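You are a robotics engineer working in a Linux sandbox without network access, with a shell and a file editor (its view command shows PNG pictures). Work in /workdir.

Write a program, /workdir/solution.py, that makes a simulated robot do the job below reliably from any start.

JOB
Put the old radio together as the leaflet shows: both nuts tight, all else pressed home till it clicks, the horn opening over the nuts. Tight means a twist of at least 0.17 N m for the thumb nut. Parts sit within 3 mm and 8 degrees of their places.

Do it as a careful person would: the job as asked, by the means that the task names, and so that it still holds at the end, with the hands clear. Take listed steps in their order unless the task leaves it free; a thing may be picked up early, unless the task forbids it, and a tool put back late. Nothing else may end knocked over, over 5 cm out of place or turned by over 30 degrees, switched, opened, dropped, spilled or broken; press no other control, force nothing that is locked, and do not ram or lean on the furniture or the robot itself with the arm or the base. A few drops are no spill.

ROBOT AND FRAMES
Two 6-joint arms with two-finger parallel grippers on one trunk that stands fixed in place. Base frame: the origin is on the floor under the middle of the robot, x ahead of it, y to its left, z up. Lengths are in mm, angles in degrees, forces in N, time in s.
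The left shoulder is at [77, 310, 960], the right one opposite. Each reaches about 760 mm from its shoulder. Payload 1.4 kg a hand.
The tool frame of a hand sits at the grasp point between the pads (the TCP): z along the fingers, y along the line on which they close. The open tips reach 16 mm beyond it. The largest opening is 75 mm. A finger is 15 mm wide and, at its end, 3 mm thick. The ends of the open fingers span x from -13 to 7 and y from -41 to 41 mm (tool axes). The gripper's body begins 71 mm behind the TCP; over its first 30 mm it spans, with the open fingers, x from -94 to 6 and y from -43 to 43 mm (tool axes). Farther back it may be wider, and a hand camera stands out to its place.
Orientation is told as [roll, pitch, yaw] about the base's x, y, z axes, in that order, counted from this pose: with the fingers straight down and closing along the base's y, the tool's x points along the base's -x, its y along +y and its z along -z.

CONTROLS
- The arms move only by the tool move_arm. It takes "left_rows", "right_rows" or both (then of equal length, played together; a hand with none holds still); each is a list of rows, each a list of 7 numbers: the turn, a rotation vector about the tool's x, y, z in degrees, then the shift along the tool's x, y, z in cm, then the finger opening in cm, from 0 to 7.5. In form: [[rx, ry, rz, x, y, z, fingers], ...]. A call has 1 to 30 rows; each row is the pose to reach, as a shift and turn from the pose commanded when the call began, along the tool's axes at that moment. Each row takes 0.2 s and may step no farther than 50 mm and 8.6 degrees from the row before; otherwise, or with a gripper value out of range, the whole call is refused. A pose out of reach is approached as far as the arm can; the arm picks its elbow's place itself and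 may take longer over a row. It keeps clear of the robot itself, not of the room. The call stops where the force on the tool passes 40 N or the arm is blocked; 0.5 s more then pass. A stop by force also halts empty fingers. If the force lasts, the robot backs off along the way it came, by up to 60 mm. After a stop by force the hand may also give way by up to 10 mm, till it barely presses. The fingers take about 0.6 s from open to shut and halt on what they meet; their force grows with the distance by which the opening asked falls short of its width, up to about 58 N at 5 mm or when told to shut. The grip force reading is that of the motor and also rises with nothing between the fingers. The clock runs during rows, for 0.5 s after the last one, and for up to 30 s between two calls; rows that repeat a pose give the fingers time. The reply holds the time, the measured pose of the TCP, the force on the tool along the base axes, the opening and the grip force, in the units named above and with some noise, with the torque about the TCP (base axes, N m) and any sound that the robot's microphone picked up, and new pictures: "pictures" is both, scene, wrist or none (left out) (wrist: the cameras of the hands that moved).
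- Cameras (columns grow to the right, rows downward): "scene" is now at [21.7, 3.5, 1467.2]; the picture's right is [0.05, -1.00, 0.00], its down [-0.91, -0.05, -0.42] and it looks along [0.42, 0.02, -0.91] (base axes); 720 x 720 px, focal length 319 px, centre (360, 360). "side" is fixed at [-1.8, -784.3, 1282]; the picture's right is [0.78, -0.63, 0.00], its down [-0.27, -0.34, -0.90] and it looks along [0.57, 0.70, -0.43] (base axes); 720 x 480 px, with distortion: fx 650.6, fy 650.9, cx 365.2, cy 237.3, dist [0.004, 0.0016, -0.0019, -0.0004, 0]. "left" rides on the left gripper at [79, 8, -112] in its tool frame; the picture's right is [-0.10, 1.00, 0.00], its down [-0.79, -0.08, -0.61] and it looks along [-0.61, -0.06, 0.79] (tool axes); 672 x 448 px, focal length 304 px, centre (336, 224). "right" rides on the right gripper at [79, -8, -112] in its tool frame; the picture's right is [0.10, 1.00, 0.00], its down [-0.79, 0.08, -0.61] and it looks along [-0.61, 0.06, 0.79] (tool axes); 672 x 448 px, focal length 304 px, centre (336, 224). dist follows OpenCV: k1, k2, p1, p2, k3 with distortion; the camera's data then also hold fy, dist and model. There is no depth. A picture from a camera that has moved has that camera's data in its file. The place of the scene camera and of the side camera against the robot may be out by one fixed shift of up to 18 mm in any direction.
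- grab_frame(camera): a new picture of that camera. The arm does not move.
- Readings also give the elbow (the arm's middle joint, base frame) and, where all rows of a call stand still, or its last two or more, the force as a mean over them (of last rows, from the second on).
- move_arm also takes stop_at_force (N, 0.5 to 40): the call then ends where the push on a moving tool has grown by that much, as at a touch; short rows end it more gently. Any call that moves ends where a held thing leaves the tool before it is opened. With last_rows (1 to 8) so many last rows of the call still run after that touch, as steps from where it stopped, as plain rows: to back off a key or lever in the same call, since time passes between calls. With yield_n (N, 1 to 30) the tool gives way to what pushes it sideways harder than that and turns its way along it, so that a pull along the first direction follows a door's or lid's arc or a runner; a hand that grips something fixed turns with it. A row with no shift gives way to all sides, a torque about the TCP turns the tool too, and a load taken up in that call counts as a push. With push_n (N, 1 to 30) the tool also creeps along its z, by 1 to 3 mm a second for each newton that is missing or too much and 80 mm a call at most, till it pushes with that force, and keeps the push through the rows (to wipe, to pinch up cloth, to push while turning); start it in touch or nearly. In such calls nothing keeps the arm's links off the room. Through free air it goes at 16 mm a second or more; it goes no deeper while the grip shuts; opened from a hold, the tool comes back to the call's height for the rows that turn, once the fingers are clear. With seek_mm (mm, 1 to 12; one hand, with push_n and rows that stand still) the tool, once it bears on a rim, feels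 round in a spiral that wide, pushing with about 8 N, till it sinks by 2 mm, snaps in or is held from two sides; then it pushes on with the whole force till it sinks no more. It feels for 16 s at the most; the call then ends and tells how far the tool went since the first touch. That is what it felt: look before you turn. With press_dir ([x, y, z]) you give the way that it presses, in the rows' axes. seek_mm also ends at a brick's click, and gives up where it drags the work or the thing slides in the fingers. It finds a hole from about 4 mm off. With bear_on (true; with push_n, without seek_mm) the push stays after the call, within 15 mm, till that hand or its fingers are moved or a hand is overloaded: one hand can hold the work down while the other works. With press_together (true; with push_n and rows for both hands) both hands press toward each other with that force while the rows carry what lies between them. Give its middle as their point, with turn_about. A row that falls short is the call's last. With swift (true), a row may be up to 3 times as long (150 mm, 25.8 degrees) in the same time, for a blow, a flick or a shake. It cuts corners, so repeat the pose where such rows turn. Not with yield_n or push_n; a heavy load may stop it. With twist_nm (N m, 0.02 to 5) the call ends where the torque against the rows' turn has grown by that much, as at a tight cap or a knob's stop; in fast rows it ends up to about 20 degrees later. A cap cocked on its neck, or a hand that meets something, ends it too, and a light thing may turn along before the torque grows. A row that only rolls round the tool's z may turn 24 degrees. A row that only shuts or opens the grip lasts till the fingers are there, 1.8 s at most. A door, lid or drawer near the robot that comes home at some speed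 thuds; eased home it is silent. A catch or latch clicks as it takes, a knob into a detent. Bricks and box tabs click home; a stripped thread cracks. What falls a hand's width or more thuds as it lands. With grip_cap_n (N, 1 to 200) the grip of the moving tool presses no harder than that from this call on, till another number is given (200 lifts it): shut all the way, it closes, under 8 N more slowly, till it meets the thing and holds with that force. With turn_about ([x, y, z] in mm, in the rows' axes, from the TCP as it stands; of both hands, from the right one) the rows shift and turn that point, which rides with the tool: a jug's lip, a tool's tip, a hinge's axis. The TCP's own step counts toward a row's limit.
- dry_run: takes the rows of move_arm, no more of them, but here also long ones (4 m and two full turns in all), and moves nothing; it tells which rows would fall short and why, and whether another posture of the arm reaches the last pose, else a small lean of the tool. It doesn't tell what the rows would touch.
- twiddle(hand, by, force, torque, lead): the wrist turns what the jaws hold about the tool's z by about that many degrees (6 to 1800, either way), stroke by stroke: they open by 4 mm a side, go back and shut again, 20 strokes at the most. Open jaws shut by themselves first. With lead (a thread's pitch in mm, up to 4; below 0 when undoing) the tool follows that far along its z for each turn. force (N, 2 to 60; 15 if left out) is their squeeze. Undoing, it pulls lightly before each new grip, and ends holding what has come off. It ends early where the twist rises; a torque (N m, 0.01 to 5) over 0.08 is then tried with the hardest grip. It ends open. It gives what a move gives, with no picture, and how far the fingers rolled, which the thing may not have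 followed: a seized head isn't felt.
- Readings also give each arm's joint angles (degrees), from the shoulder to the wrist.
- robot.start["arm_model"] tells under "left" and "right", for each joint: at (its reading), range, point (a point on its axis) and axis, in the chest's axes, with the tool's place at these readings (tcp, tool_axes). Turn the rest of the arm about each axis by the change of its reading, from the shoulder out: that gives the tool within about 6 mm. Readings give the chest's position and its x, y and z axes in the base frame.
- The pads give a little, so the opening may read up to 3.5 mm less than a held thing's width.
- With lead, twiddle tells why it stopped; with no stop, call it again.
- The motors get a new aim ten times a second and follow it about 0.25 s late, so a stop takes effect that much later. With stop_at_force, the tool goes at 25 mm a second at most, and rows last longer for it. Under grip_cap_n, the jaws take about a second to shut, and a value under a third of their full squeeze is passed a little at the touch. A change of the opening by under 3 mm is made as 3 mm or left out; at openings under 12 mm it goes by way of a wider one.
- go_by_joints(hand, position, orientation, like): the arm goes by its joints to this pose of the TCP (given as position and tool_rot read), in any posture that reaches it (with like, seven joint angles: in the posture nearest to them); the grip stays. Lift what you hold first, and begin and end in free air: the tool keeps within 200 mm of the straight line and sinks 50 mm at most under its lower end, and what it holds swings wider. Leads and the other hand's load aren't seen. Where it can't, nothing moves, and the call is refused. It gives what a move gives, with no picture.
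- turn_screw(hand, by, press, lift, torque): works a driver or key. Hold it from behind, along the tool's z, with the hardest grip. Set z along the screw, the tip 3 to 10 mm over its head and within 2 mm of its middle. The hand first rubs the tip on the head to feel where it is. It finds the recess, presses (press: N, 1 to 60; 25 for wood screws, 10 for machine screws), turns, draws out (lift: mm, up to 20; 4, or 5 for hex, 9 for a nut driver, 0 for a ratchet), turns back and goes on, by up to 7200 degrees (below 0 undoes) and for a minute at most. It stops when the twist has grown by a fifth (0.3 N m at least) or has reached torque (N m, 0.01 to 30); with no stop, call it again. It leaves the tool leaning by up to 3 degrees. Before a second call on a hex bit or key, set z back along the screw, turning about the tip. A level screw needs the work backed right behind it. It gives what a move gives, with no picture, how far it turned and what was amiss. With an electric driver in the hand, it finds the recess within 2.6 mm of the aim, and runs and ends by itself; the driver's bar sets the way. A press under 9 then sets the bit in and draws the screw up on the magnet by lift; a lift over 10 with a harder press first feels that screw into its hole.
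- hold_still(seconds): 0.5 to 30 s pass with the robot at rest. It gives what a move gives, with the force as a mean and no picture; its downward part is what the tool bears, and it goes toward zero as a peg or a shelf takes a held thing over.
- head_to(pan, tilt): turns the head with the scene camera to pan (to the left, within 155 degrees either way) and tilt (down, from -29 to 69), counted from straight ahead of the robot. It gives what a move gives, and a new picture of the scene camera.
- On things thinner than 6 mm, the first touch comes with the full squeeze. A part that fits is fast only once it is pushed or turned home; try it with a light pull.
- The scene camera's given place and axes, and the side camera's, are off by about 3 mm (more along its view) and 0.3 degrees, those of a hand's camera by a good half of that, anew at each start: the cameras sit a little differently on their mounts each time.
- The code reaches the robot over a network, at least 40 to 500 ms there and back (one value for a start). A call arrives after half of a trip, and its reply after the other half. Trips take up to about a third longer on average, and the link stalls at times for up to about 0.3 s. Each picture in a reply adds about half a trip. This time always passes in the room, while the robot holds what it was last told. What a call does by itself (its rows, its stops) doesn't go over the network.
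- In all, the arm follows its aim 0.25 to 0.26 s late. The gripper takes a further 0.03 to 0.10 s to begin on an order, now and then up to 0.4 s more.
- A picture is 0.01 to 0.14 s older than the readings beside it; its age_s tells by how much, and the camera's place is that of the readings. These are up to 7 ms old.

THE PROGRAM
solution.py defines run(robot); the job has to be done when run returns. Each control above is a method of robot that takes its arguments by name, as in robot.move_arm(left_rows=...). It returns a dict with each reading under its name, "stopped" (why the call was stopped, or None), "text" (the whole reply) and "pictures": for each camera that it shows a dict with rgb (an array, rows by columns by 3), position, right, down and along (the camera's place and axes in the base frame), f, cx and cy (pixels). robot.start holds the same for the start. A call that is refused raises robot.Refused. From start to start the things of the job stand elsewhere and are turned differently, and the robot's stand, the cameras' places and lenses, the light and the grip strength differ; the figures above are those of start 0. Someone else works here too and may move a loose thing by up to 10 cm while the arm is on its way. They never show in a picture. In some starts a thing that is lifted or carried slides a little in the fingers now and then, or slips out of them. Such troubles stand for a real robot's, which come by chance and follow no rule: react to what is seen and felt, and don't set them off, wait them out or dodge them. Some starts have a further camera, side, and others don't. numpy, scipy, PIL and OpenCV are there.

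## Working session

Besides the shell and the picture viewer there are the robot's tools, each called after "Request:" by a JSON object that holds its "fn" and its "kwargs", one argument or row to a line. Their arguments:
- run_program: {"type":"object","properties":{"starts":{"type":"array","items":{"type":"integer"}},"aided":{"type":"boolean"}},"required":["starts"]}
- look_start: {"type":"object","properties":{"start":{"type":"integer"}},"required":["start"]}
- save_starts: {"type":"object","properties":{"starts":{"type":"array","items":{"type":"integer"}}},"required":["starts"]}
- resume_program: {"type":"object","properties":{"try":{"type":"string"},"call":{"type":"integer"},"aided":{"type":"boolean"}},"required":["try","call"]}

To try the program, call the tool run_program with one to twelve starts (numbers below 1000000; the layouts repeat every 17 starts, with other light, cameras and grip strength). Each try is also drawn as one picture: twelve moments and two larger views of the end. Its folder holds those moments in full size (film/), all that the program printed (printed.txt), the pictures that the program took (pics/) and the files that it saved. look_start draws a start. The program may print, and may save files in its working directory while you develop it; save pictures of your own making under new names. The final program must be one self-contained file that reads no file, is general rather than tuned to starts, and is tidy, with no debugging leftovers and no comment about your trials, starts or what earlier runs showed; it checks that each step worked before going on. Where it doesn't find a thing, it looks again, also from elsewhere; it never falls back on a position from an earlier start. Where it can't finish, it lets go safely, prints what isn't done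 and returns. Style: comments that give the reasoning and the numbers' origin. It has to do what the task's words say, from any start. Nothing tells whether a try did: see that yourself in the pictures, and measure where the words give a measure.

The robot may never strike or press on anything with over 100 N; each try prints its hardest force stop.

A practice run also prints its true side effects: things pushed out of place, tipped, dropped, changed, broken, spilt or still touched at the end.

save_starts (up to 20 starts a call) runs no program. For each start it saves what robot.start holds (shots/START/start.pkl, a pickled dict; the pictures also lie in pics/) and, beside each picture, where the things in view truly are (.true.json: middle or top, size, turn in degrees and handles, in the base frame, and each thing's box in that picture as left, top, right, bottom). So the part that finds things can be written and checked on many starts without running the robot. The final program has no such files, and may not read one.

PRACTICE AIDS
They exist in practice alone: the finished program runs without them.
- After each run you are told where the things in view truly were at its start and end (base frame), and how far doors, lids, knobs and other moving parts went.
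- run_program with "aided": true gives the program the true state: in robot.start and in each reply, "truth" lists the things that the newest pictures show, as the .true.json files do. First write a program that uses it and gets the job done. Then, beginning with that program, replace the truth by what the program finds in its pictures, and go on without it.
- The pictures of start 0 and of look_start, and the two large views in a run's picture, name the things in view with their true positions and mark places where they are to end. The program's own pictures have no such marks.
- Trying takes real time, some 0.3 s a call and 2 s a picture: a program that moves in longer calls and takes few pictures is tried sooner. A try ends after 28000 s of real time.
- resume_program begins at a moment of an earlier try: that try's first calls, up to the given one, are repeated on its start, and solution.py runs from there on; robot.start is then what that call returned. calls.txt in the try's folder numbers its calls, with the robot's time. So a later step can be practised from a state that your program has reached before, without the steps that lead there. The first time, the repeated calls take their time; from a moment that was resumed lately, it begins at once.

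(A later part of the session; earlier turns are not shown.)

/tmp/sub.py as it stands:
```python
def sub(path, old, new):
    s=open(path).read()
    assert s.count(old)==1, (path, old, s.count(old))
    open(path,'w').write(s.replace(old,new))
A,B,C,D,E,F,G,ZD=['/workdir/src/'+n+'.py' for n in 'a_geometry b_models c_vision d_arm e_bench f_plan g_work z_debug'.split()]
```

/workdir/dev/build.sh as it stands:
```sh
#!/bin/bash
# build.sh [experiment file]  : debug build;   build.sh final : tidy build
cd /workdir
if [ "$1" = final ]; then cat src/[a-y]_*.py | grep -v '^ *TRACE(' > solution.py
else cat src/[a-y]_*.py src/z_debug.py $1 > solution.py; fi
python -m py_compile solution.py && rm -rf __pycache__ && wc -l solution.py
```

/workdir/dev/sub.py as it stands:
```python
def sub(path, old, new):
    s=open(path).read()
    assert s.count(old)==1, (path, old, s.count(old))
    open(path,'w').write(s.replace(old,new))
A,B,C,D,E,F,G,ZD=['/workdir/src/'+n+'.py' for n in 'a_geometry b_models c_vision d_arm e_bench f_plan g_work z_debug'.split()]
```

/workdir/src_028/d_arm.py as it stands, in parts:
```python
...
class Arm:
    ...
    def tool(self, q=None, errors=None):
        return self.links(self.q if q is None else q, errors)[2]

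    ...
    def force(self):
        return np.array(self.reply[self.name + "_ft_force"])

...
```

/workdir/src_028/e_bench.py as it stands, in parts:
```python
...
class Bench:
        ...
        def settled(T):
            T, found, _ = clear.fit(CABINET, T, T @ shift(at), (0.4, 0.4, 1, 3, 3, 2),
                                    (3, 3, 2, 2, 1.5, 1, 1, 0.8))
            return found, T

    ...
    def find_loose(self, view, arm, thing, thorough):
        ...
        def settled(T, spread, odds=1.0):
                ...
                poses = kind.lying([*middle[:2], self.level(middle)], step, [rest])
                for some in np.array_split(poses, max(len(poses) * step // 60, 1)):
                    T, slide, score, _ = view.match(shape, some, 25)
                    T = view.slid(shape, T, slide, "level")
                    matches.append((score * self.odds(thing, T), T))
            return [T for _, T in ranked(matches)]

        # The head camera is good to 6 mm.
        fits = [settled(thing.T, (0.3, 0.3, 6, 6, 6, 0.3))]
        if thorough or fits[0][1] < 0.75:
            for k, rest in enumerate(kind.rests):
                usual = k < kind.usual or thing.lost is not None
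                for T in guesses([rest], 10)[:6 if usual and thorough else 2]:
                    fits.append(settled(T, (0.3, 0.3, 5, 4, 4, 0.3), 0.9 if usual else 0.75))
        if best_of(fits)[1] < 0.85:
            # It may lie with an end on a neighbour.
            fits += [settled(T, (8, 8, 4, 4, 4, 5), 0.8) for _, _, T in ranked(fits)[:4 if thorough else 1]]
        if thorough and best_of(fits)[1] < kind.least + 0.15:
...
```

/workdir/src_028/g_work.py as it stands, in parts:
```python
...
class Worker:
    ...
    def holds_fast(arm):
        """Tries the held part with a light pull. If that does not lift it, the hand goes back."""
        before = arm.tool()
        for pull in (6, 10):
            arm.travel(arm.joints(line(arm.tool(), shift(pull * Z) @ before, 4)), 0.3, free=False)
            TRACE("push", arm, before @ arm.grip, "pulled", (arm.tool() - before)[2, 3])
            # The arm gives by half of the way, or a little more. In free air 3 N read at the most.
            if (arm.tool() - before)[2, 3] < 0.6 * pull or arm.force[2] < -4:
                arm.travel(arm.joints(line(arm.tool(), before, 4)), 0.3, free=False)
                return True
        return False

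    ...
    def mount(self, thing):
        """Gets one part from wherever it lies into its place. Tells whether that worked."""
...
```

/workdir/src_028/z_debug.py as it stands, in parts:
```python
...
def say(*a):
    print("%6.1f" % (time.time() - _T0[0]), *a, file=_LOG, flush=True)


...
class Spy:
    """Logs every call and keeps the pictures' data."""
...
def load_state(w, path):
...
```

```bash
cd /workdir; grep -h "pulled" runs/028_*/log.txt | cut -c1-200 | awk '{print}' | head -70; sed -n 945,975p runs/028_start79/log.txt | cut -c1-220
```

```text
 368.0     push ('pulled', np.float64(9.671016157748795)) -> [ 2.9 -0.   9.8] turn [ 0.1 -0.8  0. ] F [4.8, 4.6, -2.2] T [0.01, 0.0, 0.0] lag [ 0.   0.1 -0.4  1.   0.   0.3] 
 371.6     push ('pulled', np.float64(13.974084209172247)) -> [ 1.6  2.3 14.1] turn [ 0.3 -0.7  0.1] F [-0.1, -0.4, -2.3] T [0.01, 0.0, 0.03] lag [-0.1 -0.1  0.2  0.5  0.4  0.4] 
 422.6     push ('pulled', np.float64(4.143467336247795)) -> [1.3 0.6 4.2] turn [ 0.3 -0.1  0. ] F [4.6, 2.6, -6.6] T [-0.06, -0.07, -0.12] lag [ 0.  -0.5 -0.2  0.8  0.1 -0.2] 
1306.3     push ('pulled', np.float64(2.306707929823915)) -> [ 0.9 -0.9  2.3] turn [-0.1 -0.3 -0. ] F [10.6, -2.0, -3.5] T [-0.08, 0.13, -0.02] lag [ 0.  -0.  -1.3  1.5  0.3 -0.1] 
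 333.0     push ('pulled', np.float64(2.2161527840210056)) -> [-0.6  0.2  2.2] turn [ 0.   0.3 -0. ] F [-7.3, -4.7, -11.6] T [-0.01, -0.29, 0.05] lag [ 0.1 -0.6 -0.3  0.5  0.1 -0.2] 
 882.1     push ('pulled', np.float64(7.94260795329285)) -> [1.2 0.2 7.9] turn [-0.3 -0.3  0.3] F [1.4, 1.3, 1.4] T [0.04, 0.0, 0.05] lag [-0.1 -0.2  0.2  0.   0.2 -0.1] 
 884.0     push ('pulled', np.float64(8.782165307106311)) -> [ 0.6 -0.7  8.8] turn [-0.2 -0.   0. ] F [-0.6, -0.7, 0.2] T [0.0, -0.02, -0.02] lag [-0.  -0.  -0.1  0.3  0.5  0.2] 
 917.2     push ('pulled', np.float64(3.0172097275625447)) -> [-0.5  0.6  3. ] turn [ 0.   0.1 -0.1] F [-8.3, -3.9, -11.6] T [-0.21, -0.2, 0.01] lag [-0.  -0.4 -0.5  0.6 -0.3 -0.4] 
 313.6     push ('pulled', np.float64(2.602009052180506)) -> [0.4 1.  2.6] turn [ 0.2 -0.1  0.3] F [9.6, 5.7, -4.3] T [-0.26, 0.18, -0.02] lag [ 0.  -0.2 -1.   1.2  0.1  0. ] 
1054.3     push ('pulled', np.float64(2.475012742253739)) -> [0.5 0.2 2.5] turn [ 0.3 -0.   0.8] F [7.5, 4.3, -9.8] T [-0.39, 0.12, 0.02] lag [ 0.1 -0.  -1.3  1.7 -0.3  0.8] 
 293.6     push ('pulled', np.float64(4.765766530009273)) -> [0.2 0.  4.8] turn [-0.2  0.2  0.2] F [6.6, 2.9, -1.3] T [0.0, 0.02, 0.0] lag [-0.1 -0.5  0.9 -0.4  0.2  0.1] 
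 296.8     push ('pulled', np.float64(15.309502720707655)) -> [ 2.7  1.2 15.3] turn [ 0.2 -0.5 -0. ] F [-6.3, -4.4, -0.9] T [0.0, -0.07, 0.05] lag [ 0.1 -0.8  2.1 -1.  -0.1  0.2] 
 343.2     push ('pulled', np.float64(7.089641547895212)) -> [0.9 0.6 7.1] turn [ 0.3 -0.4  0. ] F [-3.4, -2.3, -1.2] T [-0.01, -0.02, -0.02] lag [-0.   0.5 -1.   1.   0.2 -0.2] 
 346.3     push ('pulled', np.float64(10.619366722514428)) -> [ 0.5  0.2 10.6] turn [-0.  -0.5  0. ] F [-4.8, -3.8, -0.8] T [0.02, -0.01, -0.03] lag [-0.   0.9 -1.4  1.2  0.   0.2] 
 378.8     push ('pulled', np.float64(8.094061250936306)) -> [0.2 2.9 8.1] turn [ 0.6 -0.1  0.3] F [-3.3, -2.2, -1.7] T [0.05, 0.02, 0.0] lag [-0.  -0.1  0.2  0.2 -0.2 -0.1] 
 381.5     push ('pulled', np.float64(11.230611582215829)) -> [ 1.6  1.  11.2] turn [ 0.3 -0.2  0.1] F [-7.8, -4.5, -0.6] T [0.03, -0.01, 0.04] lag [-0.  -0.   0.5  0.1 -0.4  0.3] 
 428.8     push ('pulled', np.float64(6.94118010455918)) -> [1.  0.4 6.9] turn [ 0.3 -0.1  0. ] F [-5.1, -3.9, -1.6] T [0.01, -0.05, -0.01] lag [ 0.  -0.2 -0.   0.3  0.  -0.1] 
 431.5     push ('pulled', np.float64(8.84088288282885)) -> [1.1 0.3 8.8] turn [ 0.3 -0.1  0. ] F [-0.6, -1.0, -0.5] T [-0.01, -0.04, 0.01] lag [ 0.2  0.1 -0.4  0.7 -0.5  0.2] 
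 456.5     push ('pulled', np.float64(7.265669504200218)) -> [0.7 0.4 7.3] turn [ 0.1 -0.1  0.2] F [2.6, 0.9, -1.3] T [-0.01, -0.03, -0.04] lag [-0.  -0.2  0.1  0.1  0.1  0.1] 
 458.6     push ('pulled', np.float64(10.221843867738471)) -> [-0.3 -0.  10.2] turn [0.  0.2 0.3] F [-6.5, -4.4, -1.0] T [0.05, -0.04, 0.0] lag [ 0.1 -0.   0.2 -0.1 -0.5  0.5] 
 490.2     push ('pulled', np.float64(2.8405141040132094)) -> [0.2 1.1 2.8] turn [0.  0.2 0.1] F [-9.0, -6.6, -11.0] T [0.2, -0.2, 0.02] lag [-0.1 -0.8  0.3  0.2  0.1 -0.2] 
1463.9     push ('pulled', np.float64(6.633701107724619)) -> [1.  0.6 6.6] turn [ 0.1 -0.3  0.1] F [-0.3, -0.4, -0.2] T [0.01, 0.0, 0.01] lag [-0.1  0.3 -0.3  0.5  0.2 -0.1] 
1465.5     push ('pulled', np.float64(10.236681715613713)) -> [ 1.3  0.3 10.2] turn [ 0.1 -0.3 -0. ] F [2.0, 1.7, 0.1] T [0.05, -0.04, 0.01] lag [ 0.1  0.2 -0.2  0.5 -0.2  0.2] 
1491.0     push ('pulled', np.float64(5.622798807647996)) -> [-0.2 -0.4  5.6] turn [ 0.3 -0.1 -0. ] F [-7.9, -4.4, -0.5] T [0.02, -0.03, 0.01] lag [ 0.1  1.1 -2.1  1.4 -0.  -0.1] 
1492.2     push ('pulled', np.float64(7.160613386626778)) -> [-1.8 -0.6  7.2] turn [-0.1  0.3  0. ] F [9.3, 3.5, -0.7] T [0.01, 0.02, 0.03] lag [ 0.1  0.6 -1.6  0.9 -0.3 -0. ] 
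1511.6     push ('pulled', np.float64(4.915679894686946)) -> [-1.   0.8  4.9] turn [-0.1  0.1  0.3] F [6.4, 2.7, 0.2] T [0.03, 0.04, -0.01] lag [-0.1  0.3 -0.8  0.6  0.3 -0. ] 
1512.6     push ('pulled', np.float64(11.43604615429706)) -> [ 1.   0.3 11.4] turn [ 0.2 -0.2 -0. ] F [-8.6, -3.6, -1.5] T [-0.01, -0.03, 0.04] lag [-0.   0.2  0.   0.2  0.1  0.2] 
1535.7     push ('pulled', np.float64(8.212486369521002)) -> [1.8 0.7 8.2] turn [ 0.2 -0.3  0.2] F [-1.5, -1.0, 0.7] T [0.04, -0.02, -0.04] lag [ 0.1 -0.1  0.5  0.1 -0.1  0.1] 
1536.8     push ('pulled', np.float64(10.687831379427166)) -> [ 0.9  0.4 10.7] turn [ 0.1 -0.1 -0.1] F [-7.3, -3.4, -0.2] T [0.02, -0.01, 0.0] lag [-0.  -0.2  0.8 -0.3  0.   0.1] 
1559.5     push ('pulled', np.float64(6.000382140234592)) -> [-0.1  0.5  6. ] turn [0.1 0.1 0.2] F [-7.8, -4.3, -0.9] T [0.0, 0.01, -0.03] lag [ 0.   0.   0.1  0.1  0.1 -0. ] 
1560.5     push ('pulled', np.float64(9.33171978250823)) -> [-0.3 -1.   9.3] turn [-0.3  0.   0.3] F [-6.9, -3.6, -1.2] T [0.04, -0.03, -0.02] lag [-0.   0.4 -0.8  0.5 -0.   0.5] 
1587.2     push ('pulled', np.float64(7.04380305478071)) -> [1.7 0.9 7. ] turn [ 0.1 -0.3 -0. ] F [3.2, 1.9, 0.2] T [0.01, -0.04, -0.01] lag [ 0.  -0.2  0.8 -0.1  0.2 -0.2] 
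1588.2     push ('pulled', np.float64(9.425221244097884)) -> [ 0.9 -0.6  9.4] turn [-0.4 -0.2 -0.1] F [-3.5, -2.2, -1.2] T [0.02, -0.01, 0.02] lag [-0.1 -0.1  0.1  0.1  0.2  0.1] 
1610.3     push ('pulled', np.float64(6.6641639362600245)) -> [1.3 0.7 6.7] turn [ 0.2 -0.1  0.1] F [5.1, 2.5, -0.5] T [-0.07, 0.0, -0.01] lag [-0.  -0.4  1.2 -0.3  0.1 -0. ] 
1611.3     push ('pulled', np.float64(8.269570797750475)) -> [-0.7 -0.4  8.3] turn [-0.1  0.4  0.1] F [7.5, 3.8, -0.7] T [0.02, 0.03, -0.02] lag [ 0.1 -0.2  0.2 -0.1 -0.4  0.3] 
1633.3     push ('pulled', np.float64(5.522060037504957)) -> [ 0.7 -1.6  5.5] turn [-0.1  0.  -0.1] F [6.4, 3.5, -0.7] T [0.01, 0.0, -0.05] lag [ 0.1  0.  -0.   0.1 -0.1 -0.1] 
1634.6     push ('pulled', np.float64(10.139498111098874)) -> [ 0.6  1.4 10.1] turn [ 0.3 -0.1  0.1] F [-7.3, -3.8, -1.0] T [0.02, -0.06, 0.02] lag [ 0.   0.2 -0.1  0.4  0.   0.1] 
1650.0     push ('pulled', np.float64(10.002984129641959)) -> [ 2.3  2.2 10. ] turn [ 0.5 -0.8  0.1] F [-7.1, -3.1, -0.2] T [0.08, -0.04, -0.02] lag [-0.   0.6 -0.1  0.6 -0.1 -0.2] 
1651.2     push ('pulled', np.float64(11.744518509011527)) -> [ 1.   0.7 11.7] turn [ 0.2 -0.2 -0.2] F [-5.8, -2.3, -0.5] T [0.01, -0.02, -0.04] lag [-0.  -0.1  0.8 -0.3 -0.1 -0.1] 
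1709.4     push ('pulled', np.float64(5.315762271885205)) -> [-0.8 -0.6  5.3] turn [-0.1  0.1 -0. ] F [3.4, 1.7, 0.1] T [-0.02, 0.03, 0.02] lag [-0.   0.5 -1.   0.6  0.3 -0.2] 
1710.7     push ('pulled', np.float64(9.648482530145998)) -> [0.1 0.1 9.6] turn [ 0.1 -0.2  0.1] F [-6.8, -2.7, -1.9] T [-0.01, -0.05, 0.0] lag [-0.   0.8 -1.4  1.1  0.3 -0.1] 
1743.2     push ('pulled', np.float64(6.417208476183646)) -> [ 1.7 -0.4  6.4] turn [ 0.1  0.1 -0.1] F [-6.9, -3.7, -0.2] T [0.01, -0.02, 0.01] lag [ 0.1 -1.4  3.  -1.4  0.1 -0.1] 
1745.8     push ('pulled', np.float64(10.833635071965318)) -> [ 1.2 -0.  10.8] turn [-0.2 -0.1 -0. ] F [-5.2, -2.3, -0.5] T [0.05, -0.04, 0.03] lag [ 0.  -1.4  3.1 -1.6 -0.   0.2] 
1779.9     push ('pulled', np.float64(4.875564950658941)) -> [-0.3  1.3  4.9] turn [ 0.1 -0.1  0.2] F [8.0, 3.6, -0.2] T [0.03, 0.01, -0.03] lag [-0.1  0.2 -0.8  0.7  0.2 -0.1] 
1781.9     push ('pulled', np.float64(11.416179872874523)) -> [ 1.9  0.7 11.4] turn [ 0.2 -0.3  0.1] F [-6.4, -3.2, -0.9] T [0.06, -0.02, -0.05] lag [-0.  -0.   0.5  0.1  0.1  0.2] 
1828.5     push ('pulled', np.float64(4.926331012770447)) -> [0.7 0.1 4.9] turn [-0.2 -0.1  0.1] F [-8.3, -4.5, -0.5] T [0.04, -0.04, 0.04] lag [-0.  -0.2  0.4  0.  -0.  -0.1] 
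1830.3     push ('pulled', np.float64(7.277308775498909)) -> [-1.  -0.1  7.3] turn [ 0.   0.4 -0.2] F [7.3, 4.2, -1.0] T [-0.07, -0.02, 0.0] lag [-0.  -0.4 -0.1  0.   0.1 -0. ] 
1868.1     push ('pulled', np.float64(3.2838188136681765)) -> [-2.5  0.8  3.3] turn [-0.   0.5  0.4] F [8.0, 3.2, -0.4] T [-0.01, 0.06, -0.02] lag [-0.1  0.2 -0.9  0.4  0.1  0.1] 
1982.8     push ('pulled', np.float64(8.0839500347779)) -> [-0.1  0.2  8.1] turn [ 0.1 -0.1 -0. ] F [-4.4, -3.9, -0.9] T [0.02, 0.04, 0.04] lag [-0.1  0.  -0.1 -0.  -0.2 -0.3] 
1985.2     push ('pulled', np.float64(10.416896873141127)) -> [-1.1  1.4 10.3] turn [0.6 0.2 0.1] F [3.5, 4.7, -1.5] T [-0.03, -0.02, -0.04] lag [ 0.   0.2 -0.5  0.3 -0.4  0.1] 
2030.8     push ('pulled', np.float64(5.363882286364287)) -> [ 0.8 -1.6  5.4] turn [ 0.  -0.2 -0.2] F [0.4, 0.6, -2.6] T [0.03, -0.03, -0.02] lag [ 0.1 -0.  -0.6  0.7 -0.2 -0.1] 
2033.5     push ('pulled', np.float64(10.25461208445131)) -> [ 0.2 -0.6 10.3] turn [ 0.1 -0.2 -0.1] F [3.8, 1.9, -1.7] T [0.05, -0.07, -0.04] lag [ 0.1  0.1 -0.7  0.6  0.  -0.1] 
2071.1     push ('pulled', np.float64(3.3270007248629554)) -> [-0.3  2.6  3.3] turn [0.6 0.2 0.7] F [-4.5, -3.8, -7.7] T [-0.07, -0.29, 0.02] lag [ 0.   0.1 -1.2  1.7 -0.9  0.6] 
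1841.6   lined up: tilt 18 eye [   3.8 -107.2  115.2] gap 23.7
1851.7     push (4.5,) -> [-0.9 -2.   6.1] turn [-0.2  0.2  0.3] F [-3.6, -0.8, 3.1] T [-0.03, 0.01, -0.03] lag [-0.   0.2  0.6 -0.  -0.1  0.3] 
1865.3     push ('turned', 136) -> [-2.1 -0.5  6.1] turn [  -0.8    1.4 -133.9] F [-7.4, -4.4, 2.2] T [0.05, -0.01, 0.03] lag [-0.   0.6 -0.3  0.6 -0.4  1. ] 
1868.1     push ('pulled', np.float64(3.2838188136681765)) -> [-2.5  0.8  3.3] turn [-0.   0.5  0.4] F [8.0, 3.2, -0.4] T [-0.01, 0.06, -0.02] lag [-0.1  0.2 -0.9  0.4  0.1  0.1] 
1875.9    look 642
1876.5    socket #467 0.79 [585.8  53.8 808.9] z [0.0, 0.0, 1.0]
1876.5    seated #468 0.24 [547.1 -92.5 812.9] z [-0.0, -0.08, 1.0]
1876.5 FITTED thumb nut rel [ 0.3 -2.7 -3. ] [-0.4 -4.8 -0.1] truth []
1876.5 STATE done2 call 642
1884.1   stray 141 [ 588.9 -291.   743.8]
1884.1   stray 124 [353.7 484.1 743.8]
1884.1   stray 80 [355.5  50.6 743.8]
1884.1   stray 43 [594.6 299.8 743.8]
1884.1   stray 25 [432.5 235.8 743.8]
1884.1   stray 14 [413.1 462.5 743.8]
1884.1   stray 12 [385.  152.3 743.8]
1884.2 survey #469 cabinet [580.4  51.1 807.8] [ 0.  0. -0.] []
1884.3 PLAN thumb nut R grip 16 at [-2.1  0.  20.8] z [0.34, -0.0, -0.94] cost 7.6 take 3.9 put 3.9 final
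1892.7    look 646
1893.4    socket #470 0.86 [581.5  52.8 808.1] z [0.0, -0.0, 1.0]
1897.6   regrip 0 right gap 0.0 [1.1 1.7 0.3] [0.2 0.  0.4] [8.1, 3.0, 0.6]
1899.7   nut turned 136 tight 0 []
1899.7   SETBACK the fingers did not close on it as they should
1905.0   stray 141 [ 589.  -290.8  743.8]
1905.0   stray 124 [353.8 484.1 743.8]
1905.0   stray 99 [355.6  60.2 743.8]
1905.0   stray 44 [594.4 299.9 743.8]
1905.0   stray 25 [432.6 237.3 743.8]
1905.0   stray 15 [412.7 461.9 743.8]
1905.0   stray 12 [385.1 152.3 743.8]
1905.1 survey #471 cabinet [580.4  51.1 807.8] [ 0.  0. -0.] []
```

```bash
cd /workdir; cat src/z_debug.py
```

```text
import os, pickle, time, traceback
np.set_printoptions(precision=1, suppress=True, linewidth=200)
_LOG = open("log.txt", "a")
_N = [0]


def say(*a):
    print("%6.1f" % (time.time() - _T0[0]), *a, file=_LOG, flush=True)


_T0 = [time.time()]


def _six(T):
    return "%s %s" % (T[:3, 3], turn_of(T))


def _overlay(view, items, name, text="", pad=25, size=(420, 320), flip=True):
    im = np.clip(view.rgb, 0, 255).astype(np.uint8)
    im[view.free == 0] = im[view.free == 0] * .75 + (0, 0, 40)
    uv = np.vstack([view.project(carry(T, s.edges(carry(inv(T), view.eye))[0]))[0] for s, T in items] + [np.zeros((0, 2))])
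    wh = np.array(im.shape[1::-1])
    uv = uv[((uv >= 0) & (uv < wh)).all(1)]
    lo, hi = (np.zeros(2, int), wh) if len(uv) == 0 else (np.clip(uv.min(0) - pad, 0, wh - 20).astype(int), (uv.max(0) + pad).astype(int))
    im = im[lo[1]:hi[1], lo[0]:hi[0]]
    k = min(size[0] / im.shape[1], size[1] / im.shape[0])
    im = cv2.resize(im, None, fx=k, fy=k, interpolation=cv2.INTER_CUBIC)
    for a in np.round((uv - lo + .5) * k - .5).astype(int):
        if 0 <= a[0] < im.shape[1] and 0 <= a[1] < im.shape[0]:
            im[a[1]:a[1] + 1 + (k > 2), a[0]:a[0] + 1 + (k > 2)] = (0, 255, 255)
    im = np.ascontiguousarray(im[::-1, ::-1] if flip else im)
    _N[0] += 1
    cv2.putText(im, "%d %s %s" % (_N[0], name, text), (3, 13), 0, .45, (255, 255, 0), 1, cv2.LINE_AA)
    os.makedirs("o", exist_ok=True)
    cv2.imwrite("o/%04d_%s.jpg" % (_N[0], name), im[:, :, ::-1], [1, 92])
    return "#%d" % _N[0]


def TRACE(what, *a):
    if what in ("socket", "loose", "held", "calibration", "seated", "horn"):
        text = " ".join("%.2f" % x for x in a[3:])
        say("  ", what, _overlay(a[0], [a[1:3]], what, text), text, a[2][:3, 3], "z", np.round(a[2][:3, 2], 2).tolist())
    elif what == "horns":
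        for view, found in zip(a[0], a[3]):
            TRACE("horn", view, a[1], a[2], found)
    elif what == "survey":
        view = View(a[1])
        view.T = a[0].head_error @ view.T
        say(what, _overlay(view, a[0].standing(), what, size=(1100, 500), flip=False), "cabinet", _six(a[0].cabinet),
            [t.kind.name for t in a[0].things if t.T is None and t.place is None])
    elif what == "look":
        os.makedirs("looks", exist_ok=True)
        spy = a[1].robot
        pickle.dump(dict(_state(a[0], [a[1]]), hand=a[1].name, reply={k: v for k, v in a[1].reply.items() if k != "pictures"}, truth=spy.last.get("truth"),
                         picture=dict(spy.last["pictures"][a[1].name], rgb=cv2.imencode(".jpg", spy.last["pictures"][a[1].name]["rgb"][:, :, ::-1], [1, 98, cv2.IMWRITE_JPEG_SAMPLING_FACTOR, cv2.IMWRITE_JPEG_SAMPLING_FACTOR_444])[1])),
                    open("looks/%04d.pkl" % spy.n, "wb"))
        say("   look", spy.n)
    elif what in ("dip", "light", "push"):
        arm, seat, r = a[0], a[1], a[0].reply
        if what == "push" and arm.held.kind is HORN and "truth" in arm.robot.start:
            truth = arm.robot.grab_frame(camera="left" if arm.name == "right" else "right").get("truth") or []
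            a += ([(t["centre"], t["yaw"], t["tilt"]) for t in truth if "horn" in t["name"]], (arm.strained - seat @ inv(arm.grip))[:3, 3])
        say("   ", what, a[2:] if what == "push" else a[3], "->", (arm.part - seat)[:3, 3] - (0 if what == "push" else a[2] * Z), "turn", turn_of(arm.part @ inv(seat)), "F", r[arm.name + "_ft_force"], "T", r[arm.name + "_wrist_torque"], "lag", arm.command - arm.q, arm.heard)
    elif what == "lined up":
        say("  lined up: tilt %.0f" % angle(a[1].tool()[:3, 2], -Z), "eye", (inv(a[0].bench.cabinet) @ a[1].camera(a[1].q))[:3, 3] - (inv(a[0].bench.cabinet) @ a[2])[:3, 3], "gap", a[1].opening)
        if not a[3]:
            keep_state(a[0], "lined%d" % a[0].bench.things.index(a[1].held))
    elif what == "fitted":
        w, arm, thing = a
        view = w.bench.look(arm)
        cab = w.bench.find_socket(view, arm, thing.place[:3, 3])
        if cab is not None:
            seat = cab @ thing.place
            T, found, _ = view.fit(thing.kind.shape, seat, seat, (2, 2, 2, 2, 2, 4), (3, 3, 2, 2, 1, 1, 1))
            TRACE("seated", view, thing.kind.shape, T, found)
            say("FITTED", thing.kind.name, "rel", _six(inv(seat) @ T), "truth", _truth_off(w, thing))
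        keep_state(w, "done%d" % w.bench.things.index(thing))
    elif what == "nut":
        w, arm, thing, tight = a
        truth = []
        if tight or thing.turned > 1800:
            w.robot.grab_frame(camera=arm.name)
            truth = _truth_off(w, thing)
        say("  nut turned", thing.turned, "tight", tight, truth)
    elif what == "SETBACK" and not isinstance(a[0], Setback):
        say("SETBACK CRASH", "".join(traceback.format_exception(a[0])))
    elif what == "errors":
        say("  ", what, a[0].name, a[0].errors, "rms %.2f" % np.sqrt(np.mean(a[1] ** 2)))
    elif what == "plan":
        G = a[0].kind.grips[a[2]]
        say("PLAN", a[0].kind.name, "LR"[a[1]], "grip", a[2], "at", G[:3, 3], "z", np.round(G[:3, 2], 2).tolist(), "cost %.1f take %.1f put %.1f" % a[3:6], "final" if a[6] else "spare")
    else:
        say(" ", what, *[_six(x) if isinstance(x, np.ndarray) and x.shape == (4, 4) else "%s gap %.1f" % (x.name, x.opening) if isinstance(x, Arm)
                         else x.kind.name if isinstance(x, Thing) else "%.2f" % x if isinstance(x, float) else x for x in a])


class Spy:
    """Logs every call and keeps the pictures' data."""

    def __init__(self, robot):
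        self.robot, self.start, self.Refused, self.n, self.last = robot, robot.start, robot.Refused, 0, robot.start
        self.calls = open("replies.txt", "a")

    def __getattr__(self, name):
        def call(**kw):
            r = self.last = getattr(self.robot, name)(**kw)
            self.n += 1
            opts = {k: (len(v) if k.endswith("rows") and isinstance(v, list) else np.round(v, 2).tolist() if isinstance(v, list) else v) for k, v in kw.items()}
            print("=== %d %s %s\n%s" % (self.n, name, opts, r["text"]), file=self.calls, flush=True)
            if r.get("stopped"):
                say("  call", self.n, "STOPPED", r["stopped"])
            return r
        return call


def _state(bench, arms):
    return dict(bench={k: v for k, v in vars(bench).items() if k not in ("things", "before")}, things=[(t.T, t.place) for t in bench.things], turned=[t.turned for t in bench.things],
                arms=[dict(errors=a.errors, gap=a.gap, aim=a.aim, command=a.command, wood=a.wood, grip=a.grip, anchor=a.anchor, taken=a.taken, held=bench.things.index(a.held) if a.held else None) for a in arms])


def _truth_off(w, thing):
    word = thing.kind.name.split()[-1]
    truth = w.robot.last.get("truth") or []
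    return [(t["centre"], t["yaw"], t["tilt"]) for t in truth if word in t["name"] and np.linalg.norm((np.array(t["centre"]) - (w.bench.cabinet @ thing.place)[:3, 3])[:2]) < 30]


def keep_state(w, name):
    pickle.dump(dict(_state(w.bench, w.arms), before=w.bench.before.astype(np.uint8)), open("state_%s.pkl" % name, "wb"))
    say("STATE", name, "call", w.robot.n)


def load_state(w, path):
    state = pickle.load(open(path, "rb"))
    vars(w.bench).update(state["bench"])
    w.bench.before = state.get("before")
    for t, (T, place) in zip(w.bench.things, state["things"]):
        t.T, t.place = T, place
    for t, turned in zip(w.bench.things, state.get("turned", [])):
        t.turned = turned
    for a, s in zip(w.arms, state["arms"]):
        vars(a).update(s, held=None if s["held"] is None else w.bench.things[s["held"]])
```

```bash
cd /workdir; python - <<'E'
exec(open('/workdir/dev/sub.py').read())
sub(G,'''            # The arm gives by half of the way, or a little more. In free air 3 N read at the most.
            if (arm.tool() - before)[2, 3] < 0.6 * pull or arm.force[2] < -4:
''','''            # The arm gives by half of the way, or a little more. In free air 3 N read at the most,
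            # and the joints' play may swallow 4 mm.
            rise, drag = (arm.tool() - before)[2, 3], -arm.force[2]
            if drag > 4 or rise < (0.6 * pull if drag > 2 else pull - 4):
''')
sub(E,'''        fits = [settled(thing.T, (0.3, 0.3, 6, 6, 6, 0.3))]
''','''        fits = [settled(thing.T, (0.3, 0.3, 6, 6, 6, 0.3), 1 if thing.lost is None else 0.9)]
''')
E
cat > dev/x12.py <<'E'


def run(robot):
    w = Worker(Spy(robot))
    load_state(w, "/workdir/runs/028_start79/state_lined2.pkl")
    for a in w.arms:
        a.aim = a.command = a.q
        a.held, a.gap = None, a.opening
    thing = w.bench.things[2]
    thing.lost, thing.T = np.array([440.0, -60, 790]), None
    w.tighten = lambda move: None
    say("STEP", 2)
    say("RESULT", w.mount(thing))
E
dev/build.sh dev/x12.py
```

```text
2828 solution.py
```

Request:
{"fn": "resume_program", "kwargs": {
  "try": "028_start79",
  "call": 477
}}

```text
start 79: the program ran to its end; ended at 958 s after 51 calls; force stops 0; side effects: none; picture: runs/029_start79/film.png
truly, at the start (base frame, mm): radio cabinet middle [585.0, 60.0, 779.0], turned -90.0 degrees; brass link middle [567.0, -196.0, 749.0], turned 160.0 degrees; thumb nut middle [415.0, 57.0, 748.0], turned 31.0 degrees; thumb nut middle [440.0, -65.0, 748.0], turned -102.0 degrees; radio knob middle [431.0, -249.0, 751.0], turned -61.0 degrees; radio knob middle [388.0, -160.0, 751.0], turned -99.0 degrees; radio valve middle [379.0, 325.0, 757.0], turned -15.0 degrees; radio valve middle [441.0, 491.0, 757.0], turned 163.0 degrees; radio valve middle [432.0, 125.0, 756.0], turned -159.0 degrees; radio valve middle [625.0, 311.0, 757.0], turned 108.0 degrees; tuning coil middle [468.0, 239.0, 755.0], turned 61.0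 degrees; tuning coil middle [434.0, 191.0, 748.0], turned -118.0 degrees; speaker horn middle [608.0, -344.0, 789.0], turned 0.0 degrees; coil holder middle [470.0, 345.0, 750.0], turned -90.0 degrees
truly, at the end (base frame, mm): radio cabinet middle [585.0, 60.0, 779.0], turned -90.0 degrees; brass link middle [544.0, -58.0, 817.0], turned 90.0 degrees; thumb nut middle [544.0, -28.0, 819.0], turned -61.0 degrees; thumb nut middle [544.0, -86.0, 825.0], turned 159.0 degrees; radio knob middle [431.0, -249.0, 751.0], turned -61.0 degrees; radio knob middle [388.0, -160.0, 751.0], turned -99.0 degrees; radio valve middle [379.0, 325.0, 757.0], turned -15.0 degrees; radio valve middle [441.0, 491.0, 757.0], turned 163.0 degrees; radio valve middle [432.0, 125.0, 756.0], turned -159.0 degrees; radio valve middle [625.0, 311.0, 757.0], turned 108.0 degrees; tuning coil middle [468.0, 239.0, 755.0], turned 61.0 degrees; tuning coil middle [434.0, 191.0, 748.0], turned -118.0 degrees; speaker horn middle [608.0, -344.0, 789.0], turned 0.0 degrees; latch leaflet middle [809.0, -170.0, 873.0], turned 90.0 degrees; coil holder middle [470.0, 345.0, 750.0], turned -90.0 degrees
```

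```bash
cd /workdir; grep -vE "stray|held #|loose #|look " runs/029_start79/log.txt | cut -c1-190
```

```text
1313.3 STEP 2
1316.5 survey #1 cabinet [580.4  51.1 807.8] [ 0.  0. -0.] []
1327.5 PLAN thumb nut R grip 67 at [ 7.9 -0.  -0.7] z [-0.77, 0.0, 0.64] cost 42.1 take 11.9 put 10.4 spare
1334.9   take thumb nut [-0.2  1.2  0.8] [0.  0.1 0. ]
1337.7   at grip thumb nut [ 1.8 -1.1 -0.1] [-0.1  0.2  0. ] 1.36 [-1.6 -1.   2.2]
1339.1   at grip thumb nut [-0.  -0.1 -0.4] [0.1 0.1 0.3] -0.25 [-1.8 -1.8  1.6]
1340.7   gripped right gap 23.8 thumb nut 24.80
1363.8   laid right gap 23.8 [-1.1  7.3  1.5] [ 0.5 -0.1  0.1] [ 0.2  0.4 -0.4 -0.1 -0.7  0.6]
1377.2 PLAN thumb nut R grip 26 at [ 9.  -0.  12.6] z [-0.98, 0.0, -0.17] cost 13.5 take 1.3 put 1.0 spare
1385.7   take thumb nut [-1.3  1.3  0.9] [0.1 0.1 0.3]
1388.2   at grip thumb nut [-0.8 -0.4 -0.2] [-0.  -0.3 -0.1] -0.29 [0.9 0.1 1.5]
1390.1   gripped right gap 22.3 thumb nut 24.80
1407.2   laid right gap 22.3 [ 0.9 12.8  4.9] [ 1.  -0.1  0.2] [ 0.  -0.2  0.4 -0.8 -0.6  0.3]
1418.4 PLAN thumb nut R grip 16 at [-2.1  0.  20.8] z [0.34, -0.0, -0.94] cost 4.9 take 1.0 put 3.9 final
1426.0   take thumb nut [ 0.5 -1.2 -1.4] [ 0.3  0.7 -0.4]
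1427.9   at grip thumb nut [-0.5 -1.9 -1.3] [ 0.2 -0.1  0.1] -0.91 [-2.8 -1.3  1.5]
1429.3   at grip thumb nut [-0.2  1.3  0.7] [-0.2 -0.2 -0.1] 0.77 [-0.7 -0.2  1.8]
1431.2   gripped right gap 22.3 thumb nut 24.80
1446.9    socket #94 0.84 [580.4  54.1 808.1] z [0.0, -0.0, 1.0]
1447.0   line up right gap 22.3 [-2.7  1.6 11.7] [-0.   0.6 -0. ] [ 2.7 -1.2 -0.2] [ 0.  -0.2  0. ]
1456.3    socket #96 0.84 [582.2  51.7 808. ] z [0.0, -0.0, 1.0]
1456.3   line up right gap 22.3 [ 1.5  1.3 -2.4] [ 0.7 -0.1 -0. ] [ 0.4 -2.6 -0.4] [ 0.  -0.3 -0.4]
1456.3   lined up: tilt 20 eye [   4.9 -112.5  109.7] gap 22.3
1456.3 STATE lined2 call 42
1469.1     push (4.5,) -> [-1.6  0.6  6.8] turn [-0.   0.   0.4] F [-8.4, -3.5, 3.5] T [0.12, -0.22, -0.04] lag [-0.1  0.3  0.3  0.4 -0.4  0.3] 
1486.5     push ('turned', 136) -> [-2.4  0.3  6.5] turn [   0.1    0.8 -133.7] F [-6.0, -4.8, 2.2] T [-0.1, 0.22, 0.12] lag [-0.   1.7 -2.5  2.3  0.   1.3] 
1490.1     push ('pulled', np.float64(2.814857068724905)) -> [0.3 0.1 2.8] turn [ 0.1 -0.3  0.3] F [9.9, 5.5, -3.6] T [-0.17, 0.23, -0.03] lag [ 0.   0.6 -2.2  2.   0.2  0.1] 
1498.5    socket #97 0.80 [581.   51.1 807.8] z [0.01, 0.0, 1.0]
1498.5    seated #98 0.81 [538.6 -94.6 821.5] z [-0.0, -0.0, 1.0]
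1498.5 FITTED thumb nut rel [0.9 1.1 7.2] [-0.4 -0.3  0.1] truth []
1498.5 STATE done2 call 51
1498.6 PLAN thumb nut R grip 16 at [-2.1  0.  20.8] z [0.34, -0.0, -0.94] cost 3.9 take 3.9 put 3.9 final
1498.6 RESULT True
```

```bash
cd /workdir; cp -r src src_029; cat dev/build.sh; dev/build.sh final; awk 'length>100' solution.py | wc -l; awk 'length>110' solution.py | wc -l; awk 'length>120 {print FILENAME": "FNR": "length}' solution.py; grep -n "TRACE" solution.py; python -m pyflakes solution.py 2>&1 | head; sed -n 1,110p solution.py
```

```text
#!/bin/bash
# build.sh [experiment file]  : debug build;   build.sh final : tidy build
cd /workdir
if [ "$1" = final ]; then cat src/[a-y]_*.py | grep -v '^ *TRACE(' > solution.py
else cat src/[a-y]_*.py src/z_debug.py $1 > solution.py; fi
python -m py_compile solution.py && rm -rf __pycache__ && wc -l solution.py
2634 solution.py
60
11
solution.py: 2324: 135
python3.13: No module named pyflakes
import copy
import itertools
from collections import namedtuple

import cv2
import numpy as np
from numpy.lib.stride_tricks import sliding_window_view
from scipy import ndimage
from scipy.optimize import least_squares
from scipy.spatial import ConvexHull
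from scipy.spatial.distance import cdist
from scipy.spatial.transform import Rotation

# ---------------------------------------------------------------------------------------------
# Poses. All are 4 x 4 matrices (or stacks of them), in mm and degrees.
# ---------------------------------------------------------------------------------------------

X, Y, Z = np.eye(3)


def unit(v):
    return v / (np.linalg.norm(v, axis=-1, keepdims=True) + 1e-12)


def pose(rot=None, at=(0, 0, 0)):
    rot, at = np.eye(3) if rot is None else np.asarray(rot), np.asarray(at, float)
    T = np.zeros(np.broadcast_shapes(rot.shape[:-2], at.shape[:-1]) + (4, 4))
    T[..., :3, :3], T[..., :3, 3], T[..., 3, 3] = rot, at, 1
    return T


def shift(v):
    return pose(at=v)


def turn(axis, degrees=1.0, about=(0, 0, 0)):
    """A turn by the rotation vector axis * degrees that leaves the point `about` in place."""
    vector = np.radians(np.asarray(degrees, float)[..., None] * axis)
    rot = Rotation.from_rotvec(vector.reshape(-1, 3)).as_matrix().reshape(vector.shape + (3,))
    return pose(rot, about - rot @ np.asarray(about, float))


def turn_of(T):
    rot = T[..., :3, :3]
    vector = Rotation.from_matrix(rot.reshape(-1, 3, 3)).as_rotvec(degrees=True)
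    return vector.reshape(rot.shape[:-1])


def rigid(T):
    """The pose rid of rounding errors, which would grow where it is used on itself."""
    return pose(Rotation.from_matrix(T[:3, :3]).as_matrix(), T[:3, 3])


def inv(T):
    back = np.swapaxes(T[..., :3, :3], -1, -2)
    return pose(back, -(back @ T[..., :3, 3:])[..., 0])


def carry(T, points):
    """Points (n x 3, or one point) given in the frame T, in T's parent frame."""
    points = np.asarray(points, float)
    if points.ndim == 1:
        return T[..., :3, :3] @ points + T[..., :3, 3]
    return points @ np.swapaxes(T[..., :3, :3], -1, -2) + T[..., None, :3, 3]


def swing(a, b, about=(0, 0, 0)):
    """The shortest turn that takes direction a to direction b."""
    axis = np.cross(a, b)
    return turn(unit(axis), np.degrees(np.arctan2(np.linalg.norm(axis), a @ b)), about)


def angle(a, b):
    return np.degrees(np.arccos(np.clip((unit(a) * unit(b)).sum(-1), -1, 1)))


def line(A, B, step=8.0, turn_step=4.0):
    """Poses on the straight way from A (left out) to B."""
    way, vector = B[:3, 3] - A[:3, 3], turn_of(B @ inv(A))
    n = int(np.ceil(max(np.linalg.norm(way) / step, np.linalg.norm(vector) / turn_step, 1e-6)))
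    share = np.arange(1, n + 1) / n
    return pose(turn(vector, share)[:, :3, :3] @ A[:3, :3], A[:3, 3] + share[:, None] * way)


def grid(*axes):
    return np.array(list(itertools.product(*axes)), float)


def spaced(low, high, step):
    return np.linspace(low, high, int(np.ceil((high - low) / step)) + 1)


# ---------------------------------------------------------------------------------------------
# Shapes. One description of a thing serves to find it in pictures and to keep clear of it.
# ---------------------------------------------------------------------------------------------

WOOD, BRASS, BLACK, CHROME, RED, GREEN, BLUE, BROWN, CREAM, WHITE, PANEL, PINE = range(12)


class Shape:
    """A union of lathed solids, blocks and pipes.

    skin:    surface points with their colours.
    hoops:   circles on curved faces (centre, axis, radius, radial and axial part of the
             normal), from which the outline for any viewpoint follows.
    creases: points on edges (point, tangent, the normals on either side, and whether it shows
             from everywhere; a gentle bend shows only as part of the outline).
    """

    def __init__(self, fine=1.0):
```

```bash
cd /workdir; cat > dev/unused.py <<'E'
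import ast,re,collections
s=open('/workdir/solution.py').read();t=ast.parse(s)
words=collections.Counter(re.findall(r'[A-Za-z_]\w*',s))
# unused functions, attributes, constants
loads=collections.Counter()
for n in ast.walk(t):
    if isinstance(n,ast.Name) and isinstance(n.ctx,ast.Load): loads[n.id]+=1
    if isinstance(n,ast.Attribute) and isinstance(n.ctx,ast.Load): loads[n.attr]+=1
for n in ast.walk(t):
    if isinstance(n,(ast.FunctionDef,ast.ClassDef)) and not loads[n.name] and n.name not in('run','__init__'): print('def',n.name)
    if isinstance(n,ast.Attribute) and isinstance(n.ctx,ast.Store) and not loads[n.attr]: print('attr',n.attr,n.lineno)
    if isinstance(n,(ast.Import,ast.ImportFrom)):
        for a in n.names:
            if not loads[a.asname or a.name]: print('import',a.name)
for n in t.body:
    if isinstance(n,ast.Assign):
        for m in ast.walk(n):
            if isinstance(m,ast.Name) and isinstance(m.ctx,ast.Store) and not loads[m.id]: print('global',m.id)
for f in ast.walk(t):
    if isinstance(f,ast.FunctionDef):
        L={n.id for n in ast.walk(f) if isinstance(n,ast.Name) and isinstance(n.ctx,ast.Load)}
        S={n.id for n in ast.walk(f) if isinstance(n,ast.Name) and isinstance(n.ctx,ast.Store)}|{a.arg for a in f.args.args}
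        for x in S-L-{'_','self'}: print('local',f.name,x)
E
python dev/unused.py; for f in src/[a-g]_*.py; do awk -v f=$f 'length>100 && !/^ *TRACE/ {print f":"FNR": "$0}' $f; done | cut -c5-
```

```text
global _
global _
global _
local hunt lot
a_geometry.py:226:         self.normals = unit(np.stack([self.distance(self.points + d) - self.distance(self.points - d)
a_geometry.py:260:         centre, axis, (r, radial, axial) = self.hoops[:, :3], self.hoops[:, 3:6], self.hoops[:, 6:].T
a_geometry.py:277:         depths = np.r_[0, 1.5 + np.linspace(0, 1, 12 * round(self.fine) ** 2) ** 2 * 1.6 * self.radius]
b_models.py:31:         shape.lathe([(r, z, BRASS) for r, z in [(0, 0), (7, 0), (7, 2.8), (5.8, 4), (3, 4), (3, 14.3),
b_models.py:53:     return Shape().lathe([(0, 0, BLACK), (3, 0, BRASS), (8, 0, BRASS), (8, 5, BRASS), (12.4, 5, BRASS),
c_vision.py:52:         ridges = np.stack([(along_x ** 2).sum(2), (along_y ** 2).sum(2), (along_x * along_y).sum(2)])
c_vision.py:87:                 cv2.circle(self.free, tuple(map(int, pixel)), int(radius * self.f / depth) + 2, 0, -1)
c_vision.py:190:             return shift(self.on_level(pixel + slide, middle[2]) - self.on_level(pixel, middle[2])) @ T
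c_vision.py:227:             moves = frame @ shift(sixes[:, 3:] * spread[3:]) @ turn(sixes[:, :3] * spread[:3]) @ inv(frame)
c_vision.py:274:             weights = found * min(1, 40 / (found.sum() + 1e-9)) / (0.3 ** 2 + (0.2 * self.f / depth) ** 2)
c_vision.py:276:             move = np.linalg.solve(weight + prior, slopes.T @ (weights * off * coarse) - prior @ total)
d_arm.py:134:         shoulder = np.arctan2(r, h) - np.arctan2(fore * np.sin(bend), UPPER_ARM + fore * np.cos(bend))
d_arm.py:295:         """The tool's pose under a push: the gears give by 7 % of the lag, which no reading shows."""
e_bench.py:119:         on_panel = (np.abs(on_panel[..., :2]) < (84, 174)).all(-1) & (view.eye[2] > self.cabinet[2, 3])
e_bench.py:139:         T, slide = view.match(CABINET, T @ turn(Z, grid((0, 180), range(-4, 5, 2)).sum(1)), 15, 2.5)[:2]
e_bench.py:194:         for pixels in sorted((np.argwhere(odd & (blobs == k + 1)) for k in range(count)), key=len, reverse=True):
e_bench.py:262:             T, found, _ = view.fit(shape, T, shift(carry(T, shape.middle)), (0.01, 0.01, 2, 2, 2, 0.01),
e_bench.py:308:                         points = points[((points - view.eye) @ at[:3, :3] * other.normals).sum(1) > 0]
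e_bench.py:335:             T = view.slid(CABINET, *view.match(CABINET, turns @ T, reach + 3 * spread, grain)[:2], "swung")
e_bench.py:398:             fits += [settled(T, (8, 8, 4, 4, 4, 5), 0.8) for _, _, T in ranked(fits)[:4 if thorough else 1]]
e_bench.py:410:         odds, seats = 1.0, [self.cabinet @ seat for kind, seat in zip(PARTS, SEATS) if kind is thing.kind]
e_bench.py:432:             T, found, _ = view.fit(shape, T, frame, (0.5, 0.5, 1, 1.5, 1.5, 1.5), widths + (1, 1, 0.8))
e_bench.py:468:             moves = [shift(way) for way in (0 * X, 5 * X, -5 * X, 5 * Z, -5 * Z)] + list(turn(Y, np.array([-10, 10])))
e_bench.py:469:             nudged = [settled(pinch @ move @ inv(pinch) @ T, (1, 6, 1, 3, 0.5, 3), (4, 4, 3, 3)) for move in moves]
f_plan.py:17: # One carry of a thing: by which arm and grip, from which pose to which, and whether that is its seat.
f_plan.py:54:     return np.linalg.norm((arm.tool(wound) - tools)[..., :2, 3], axis=-1) * (tools - T)[..., 2, 3] / 150
f_plan.py:59:     q = np.array([arm.joints(T) for T in (tools, shift(LIFT * Z) @ tools, tools @ shift(-back * Z))])
f_plan.py:69:     stages = [(tools @ shift(-way * Z), widths + room, way / 8) for way in back * np.r_[0, 0.2, 0.5, 1]]
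f_plan.py:113:                                      thing.kind.widths[grips[some]], room, back, 30 * (room == ROOM))
f_plan.py:120:         level = min(self.bench.level(carry(T, kind.shape.middle)), carry(T, kind.shape.points)[:, 2].min())
f_plan.py:168:                 costs[some] += most / 20 + np.maximum(most - 15, 0) / 2 + np.maximum(-arm.slack(wound), 0)
f_plan.py:178:             spots = spots[np.linalg.norm(spots - away_from.middle, axis=1) > 110 + kind.shape.radius]
f_plan.py:214:         kind.grips, kind.widths, kind.costs = inv(arm.grip)[None], np.array([arm.opening]), np.zeros(1)
f_plan.py:220:         stops = sorted(self.spare_places(thing, kind.rests[:kind.usual if thing.lost is None else None]), key=cost)
f_plan.py:245:             tipped = self.spare_places(thing, [kind.posed(turn(X, left)) for left in tilt - np.arange(40, 91, 10)
f_plan.py:248:             hopes = np.r_[[np.nan] * len(stops), [15 + angle(stop.T[:3, 2], Z) / 3 for stop in tipped]]
f_plan.py:307:             load = other.held.kind.shape.quick_distance(carry(inv(other.part), centres.reshape(-1, 3)))
f_plan.py:355:                 bends[:, 0, 1:4] = grid((0, -6, -14, -26), (0, -6, -14, -26)) @ [[1, 0, 0.5], [0, 1, -0.5]]
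f_plan.py:370:     return np.where((a <= at) & (at <= b), heights[a] + shares * (heights[b] - heights[a]), 0).max((0, 1))
f_plan.py:379:         run, worst = run + going, np.where(going, np.maximum(worst, np.roll(costs, steps, 0)), worst)
g_work.py:149:         """A view of a point from about so far off and so aslant, by the hand better placed for it."""
g_work.py:180:                     if other.T is not other.known and clash(shape, thing.T, other.kind.shape, other.T):
g_work.py:186:         """Poses in which a thing may lie, the likeliest first. It looks about as more are wanted."""
g_work.py:199:             alike = other.kind is not thing.kind and 0.6 < other.kind.shape.radius / thing.kind.shape.radius < 1.6
g_work.py:200:             if alike and other.T is not None and other.T is not other.known and not self.inspect(other):
g_work.py:219:             if all(np.linalg.norm(carry(T, thing.kind.shape.middle) - point) > 15 for point in thing.mistakes):
g_work.py:302:         # The table's height is known to some 1.5 mm. The joints' friction may once pass for a touch.
g_work.py:309:         usual = any(angle(end[2, :3], rest[2, :3]) < 5 for rest in thing.kind.rests[:thing.kind.usual])
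g_work.py:340:         over = shift((spot[0] - 0.5) * ahead + spot[1] * np.cross(Z, ahead) + (rim + HOVER) * Z) @ seat
g_work.py:344:         poses = [line(part, raised, 3), line(raised, aside, 3, 2), [aside], line(aside, over, 1.5), [over]]
g_work.py:375:         whole = shown(carry(arm.part, HORN.shape.hoops[::3, :3])).mean(1) + shown(carry(arm.part, HORN.shape.creases[::9, :3])).mean(1)
g_work.py:434:             if np.linalg.norm(miss[:3, 3] * (1, 1, 0.5)) < 3.5 and np.linalg.norm(turn_of(miss)) < 2:
g_work.py:457:             arm.bear(pose(seat[:3, :3], [*arm.part[:2, 3], max(seat[2, 3], arm.part[2, 3] - 5)]), 2.5)
g_work.py:554:         place, grip, width = inv(bench.cabinet) @ move.end, NUT.grips[move.grip], NUT.widths[move.grip]
g_work.py:578:             back = shift(14 * Z) @ tools[:np.linalg.norm(turn_of(inv(tools) @ arm.tool()), axis=1).argmin() + 1]
g_work.py:590:         gently = kind in (LINK, NUT) or kind is HORN and not seated and tipping(arm, move.end, tool) > TIPPY
g_work.py:630:             moves = (planner.next_move(other, shunned[other.kind], thing) for other in planner.hindrances(thing))
g_work.py:646:                 seated = thing.place is not None and (thing.kind is not HORN or self.stands_true(thing))
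g_work.py:674:                     unlike = np.linalg.norm(off[:, :3, 3], axis=1) / 20 + np.linalg.norm(turn_of(off), axis=1) / 25
g_work.py:675:                     shunned[move.thing.kind][self.arms.index(move.arm)] += 1.5 * blame * np.exp(-unlike)
```

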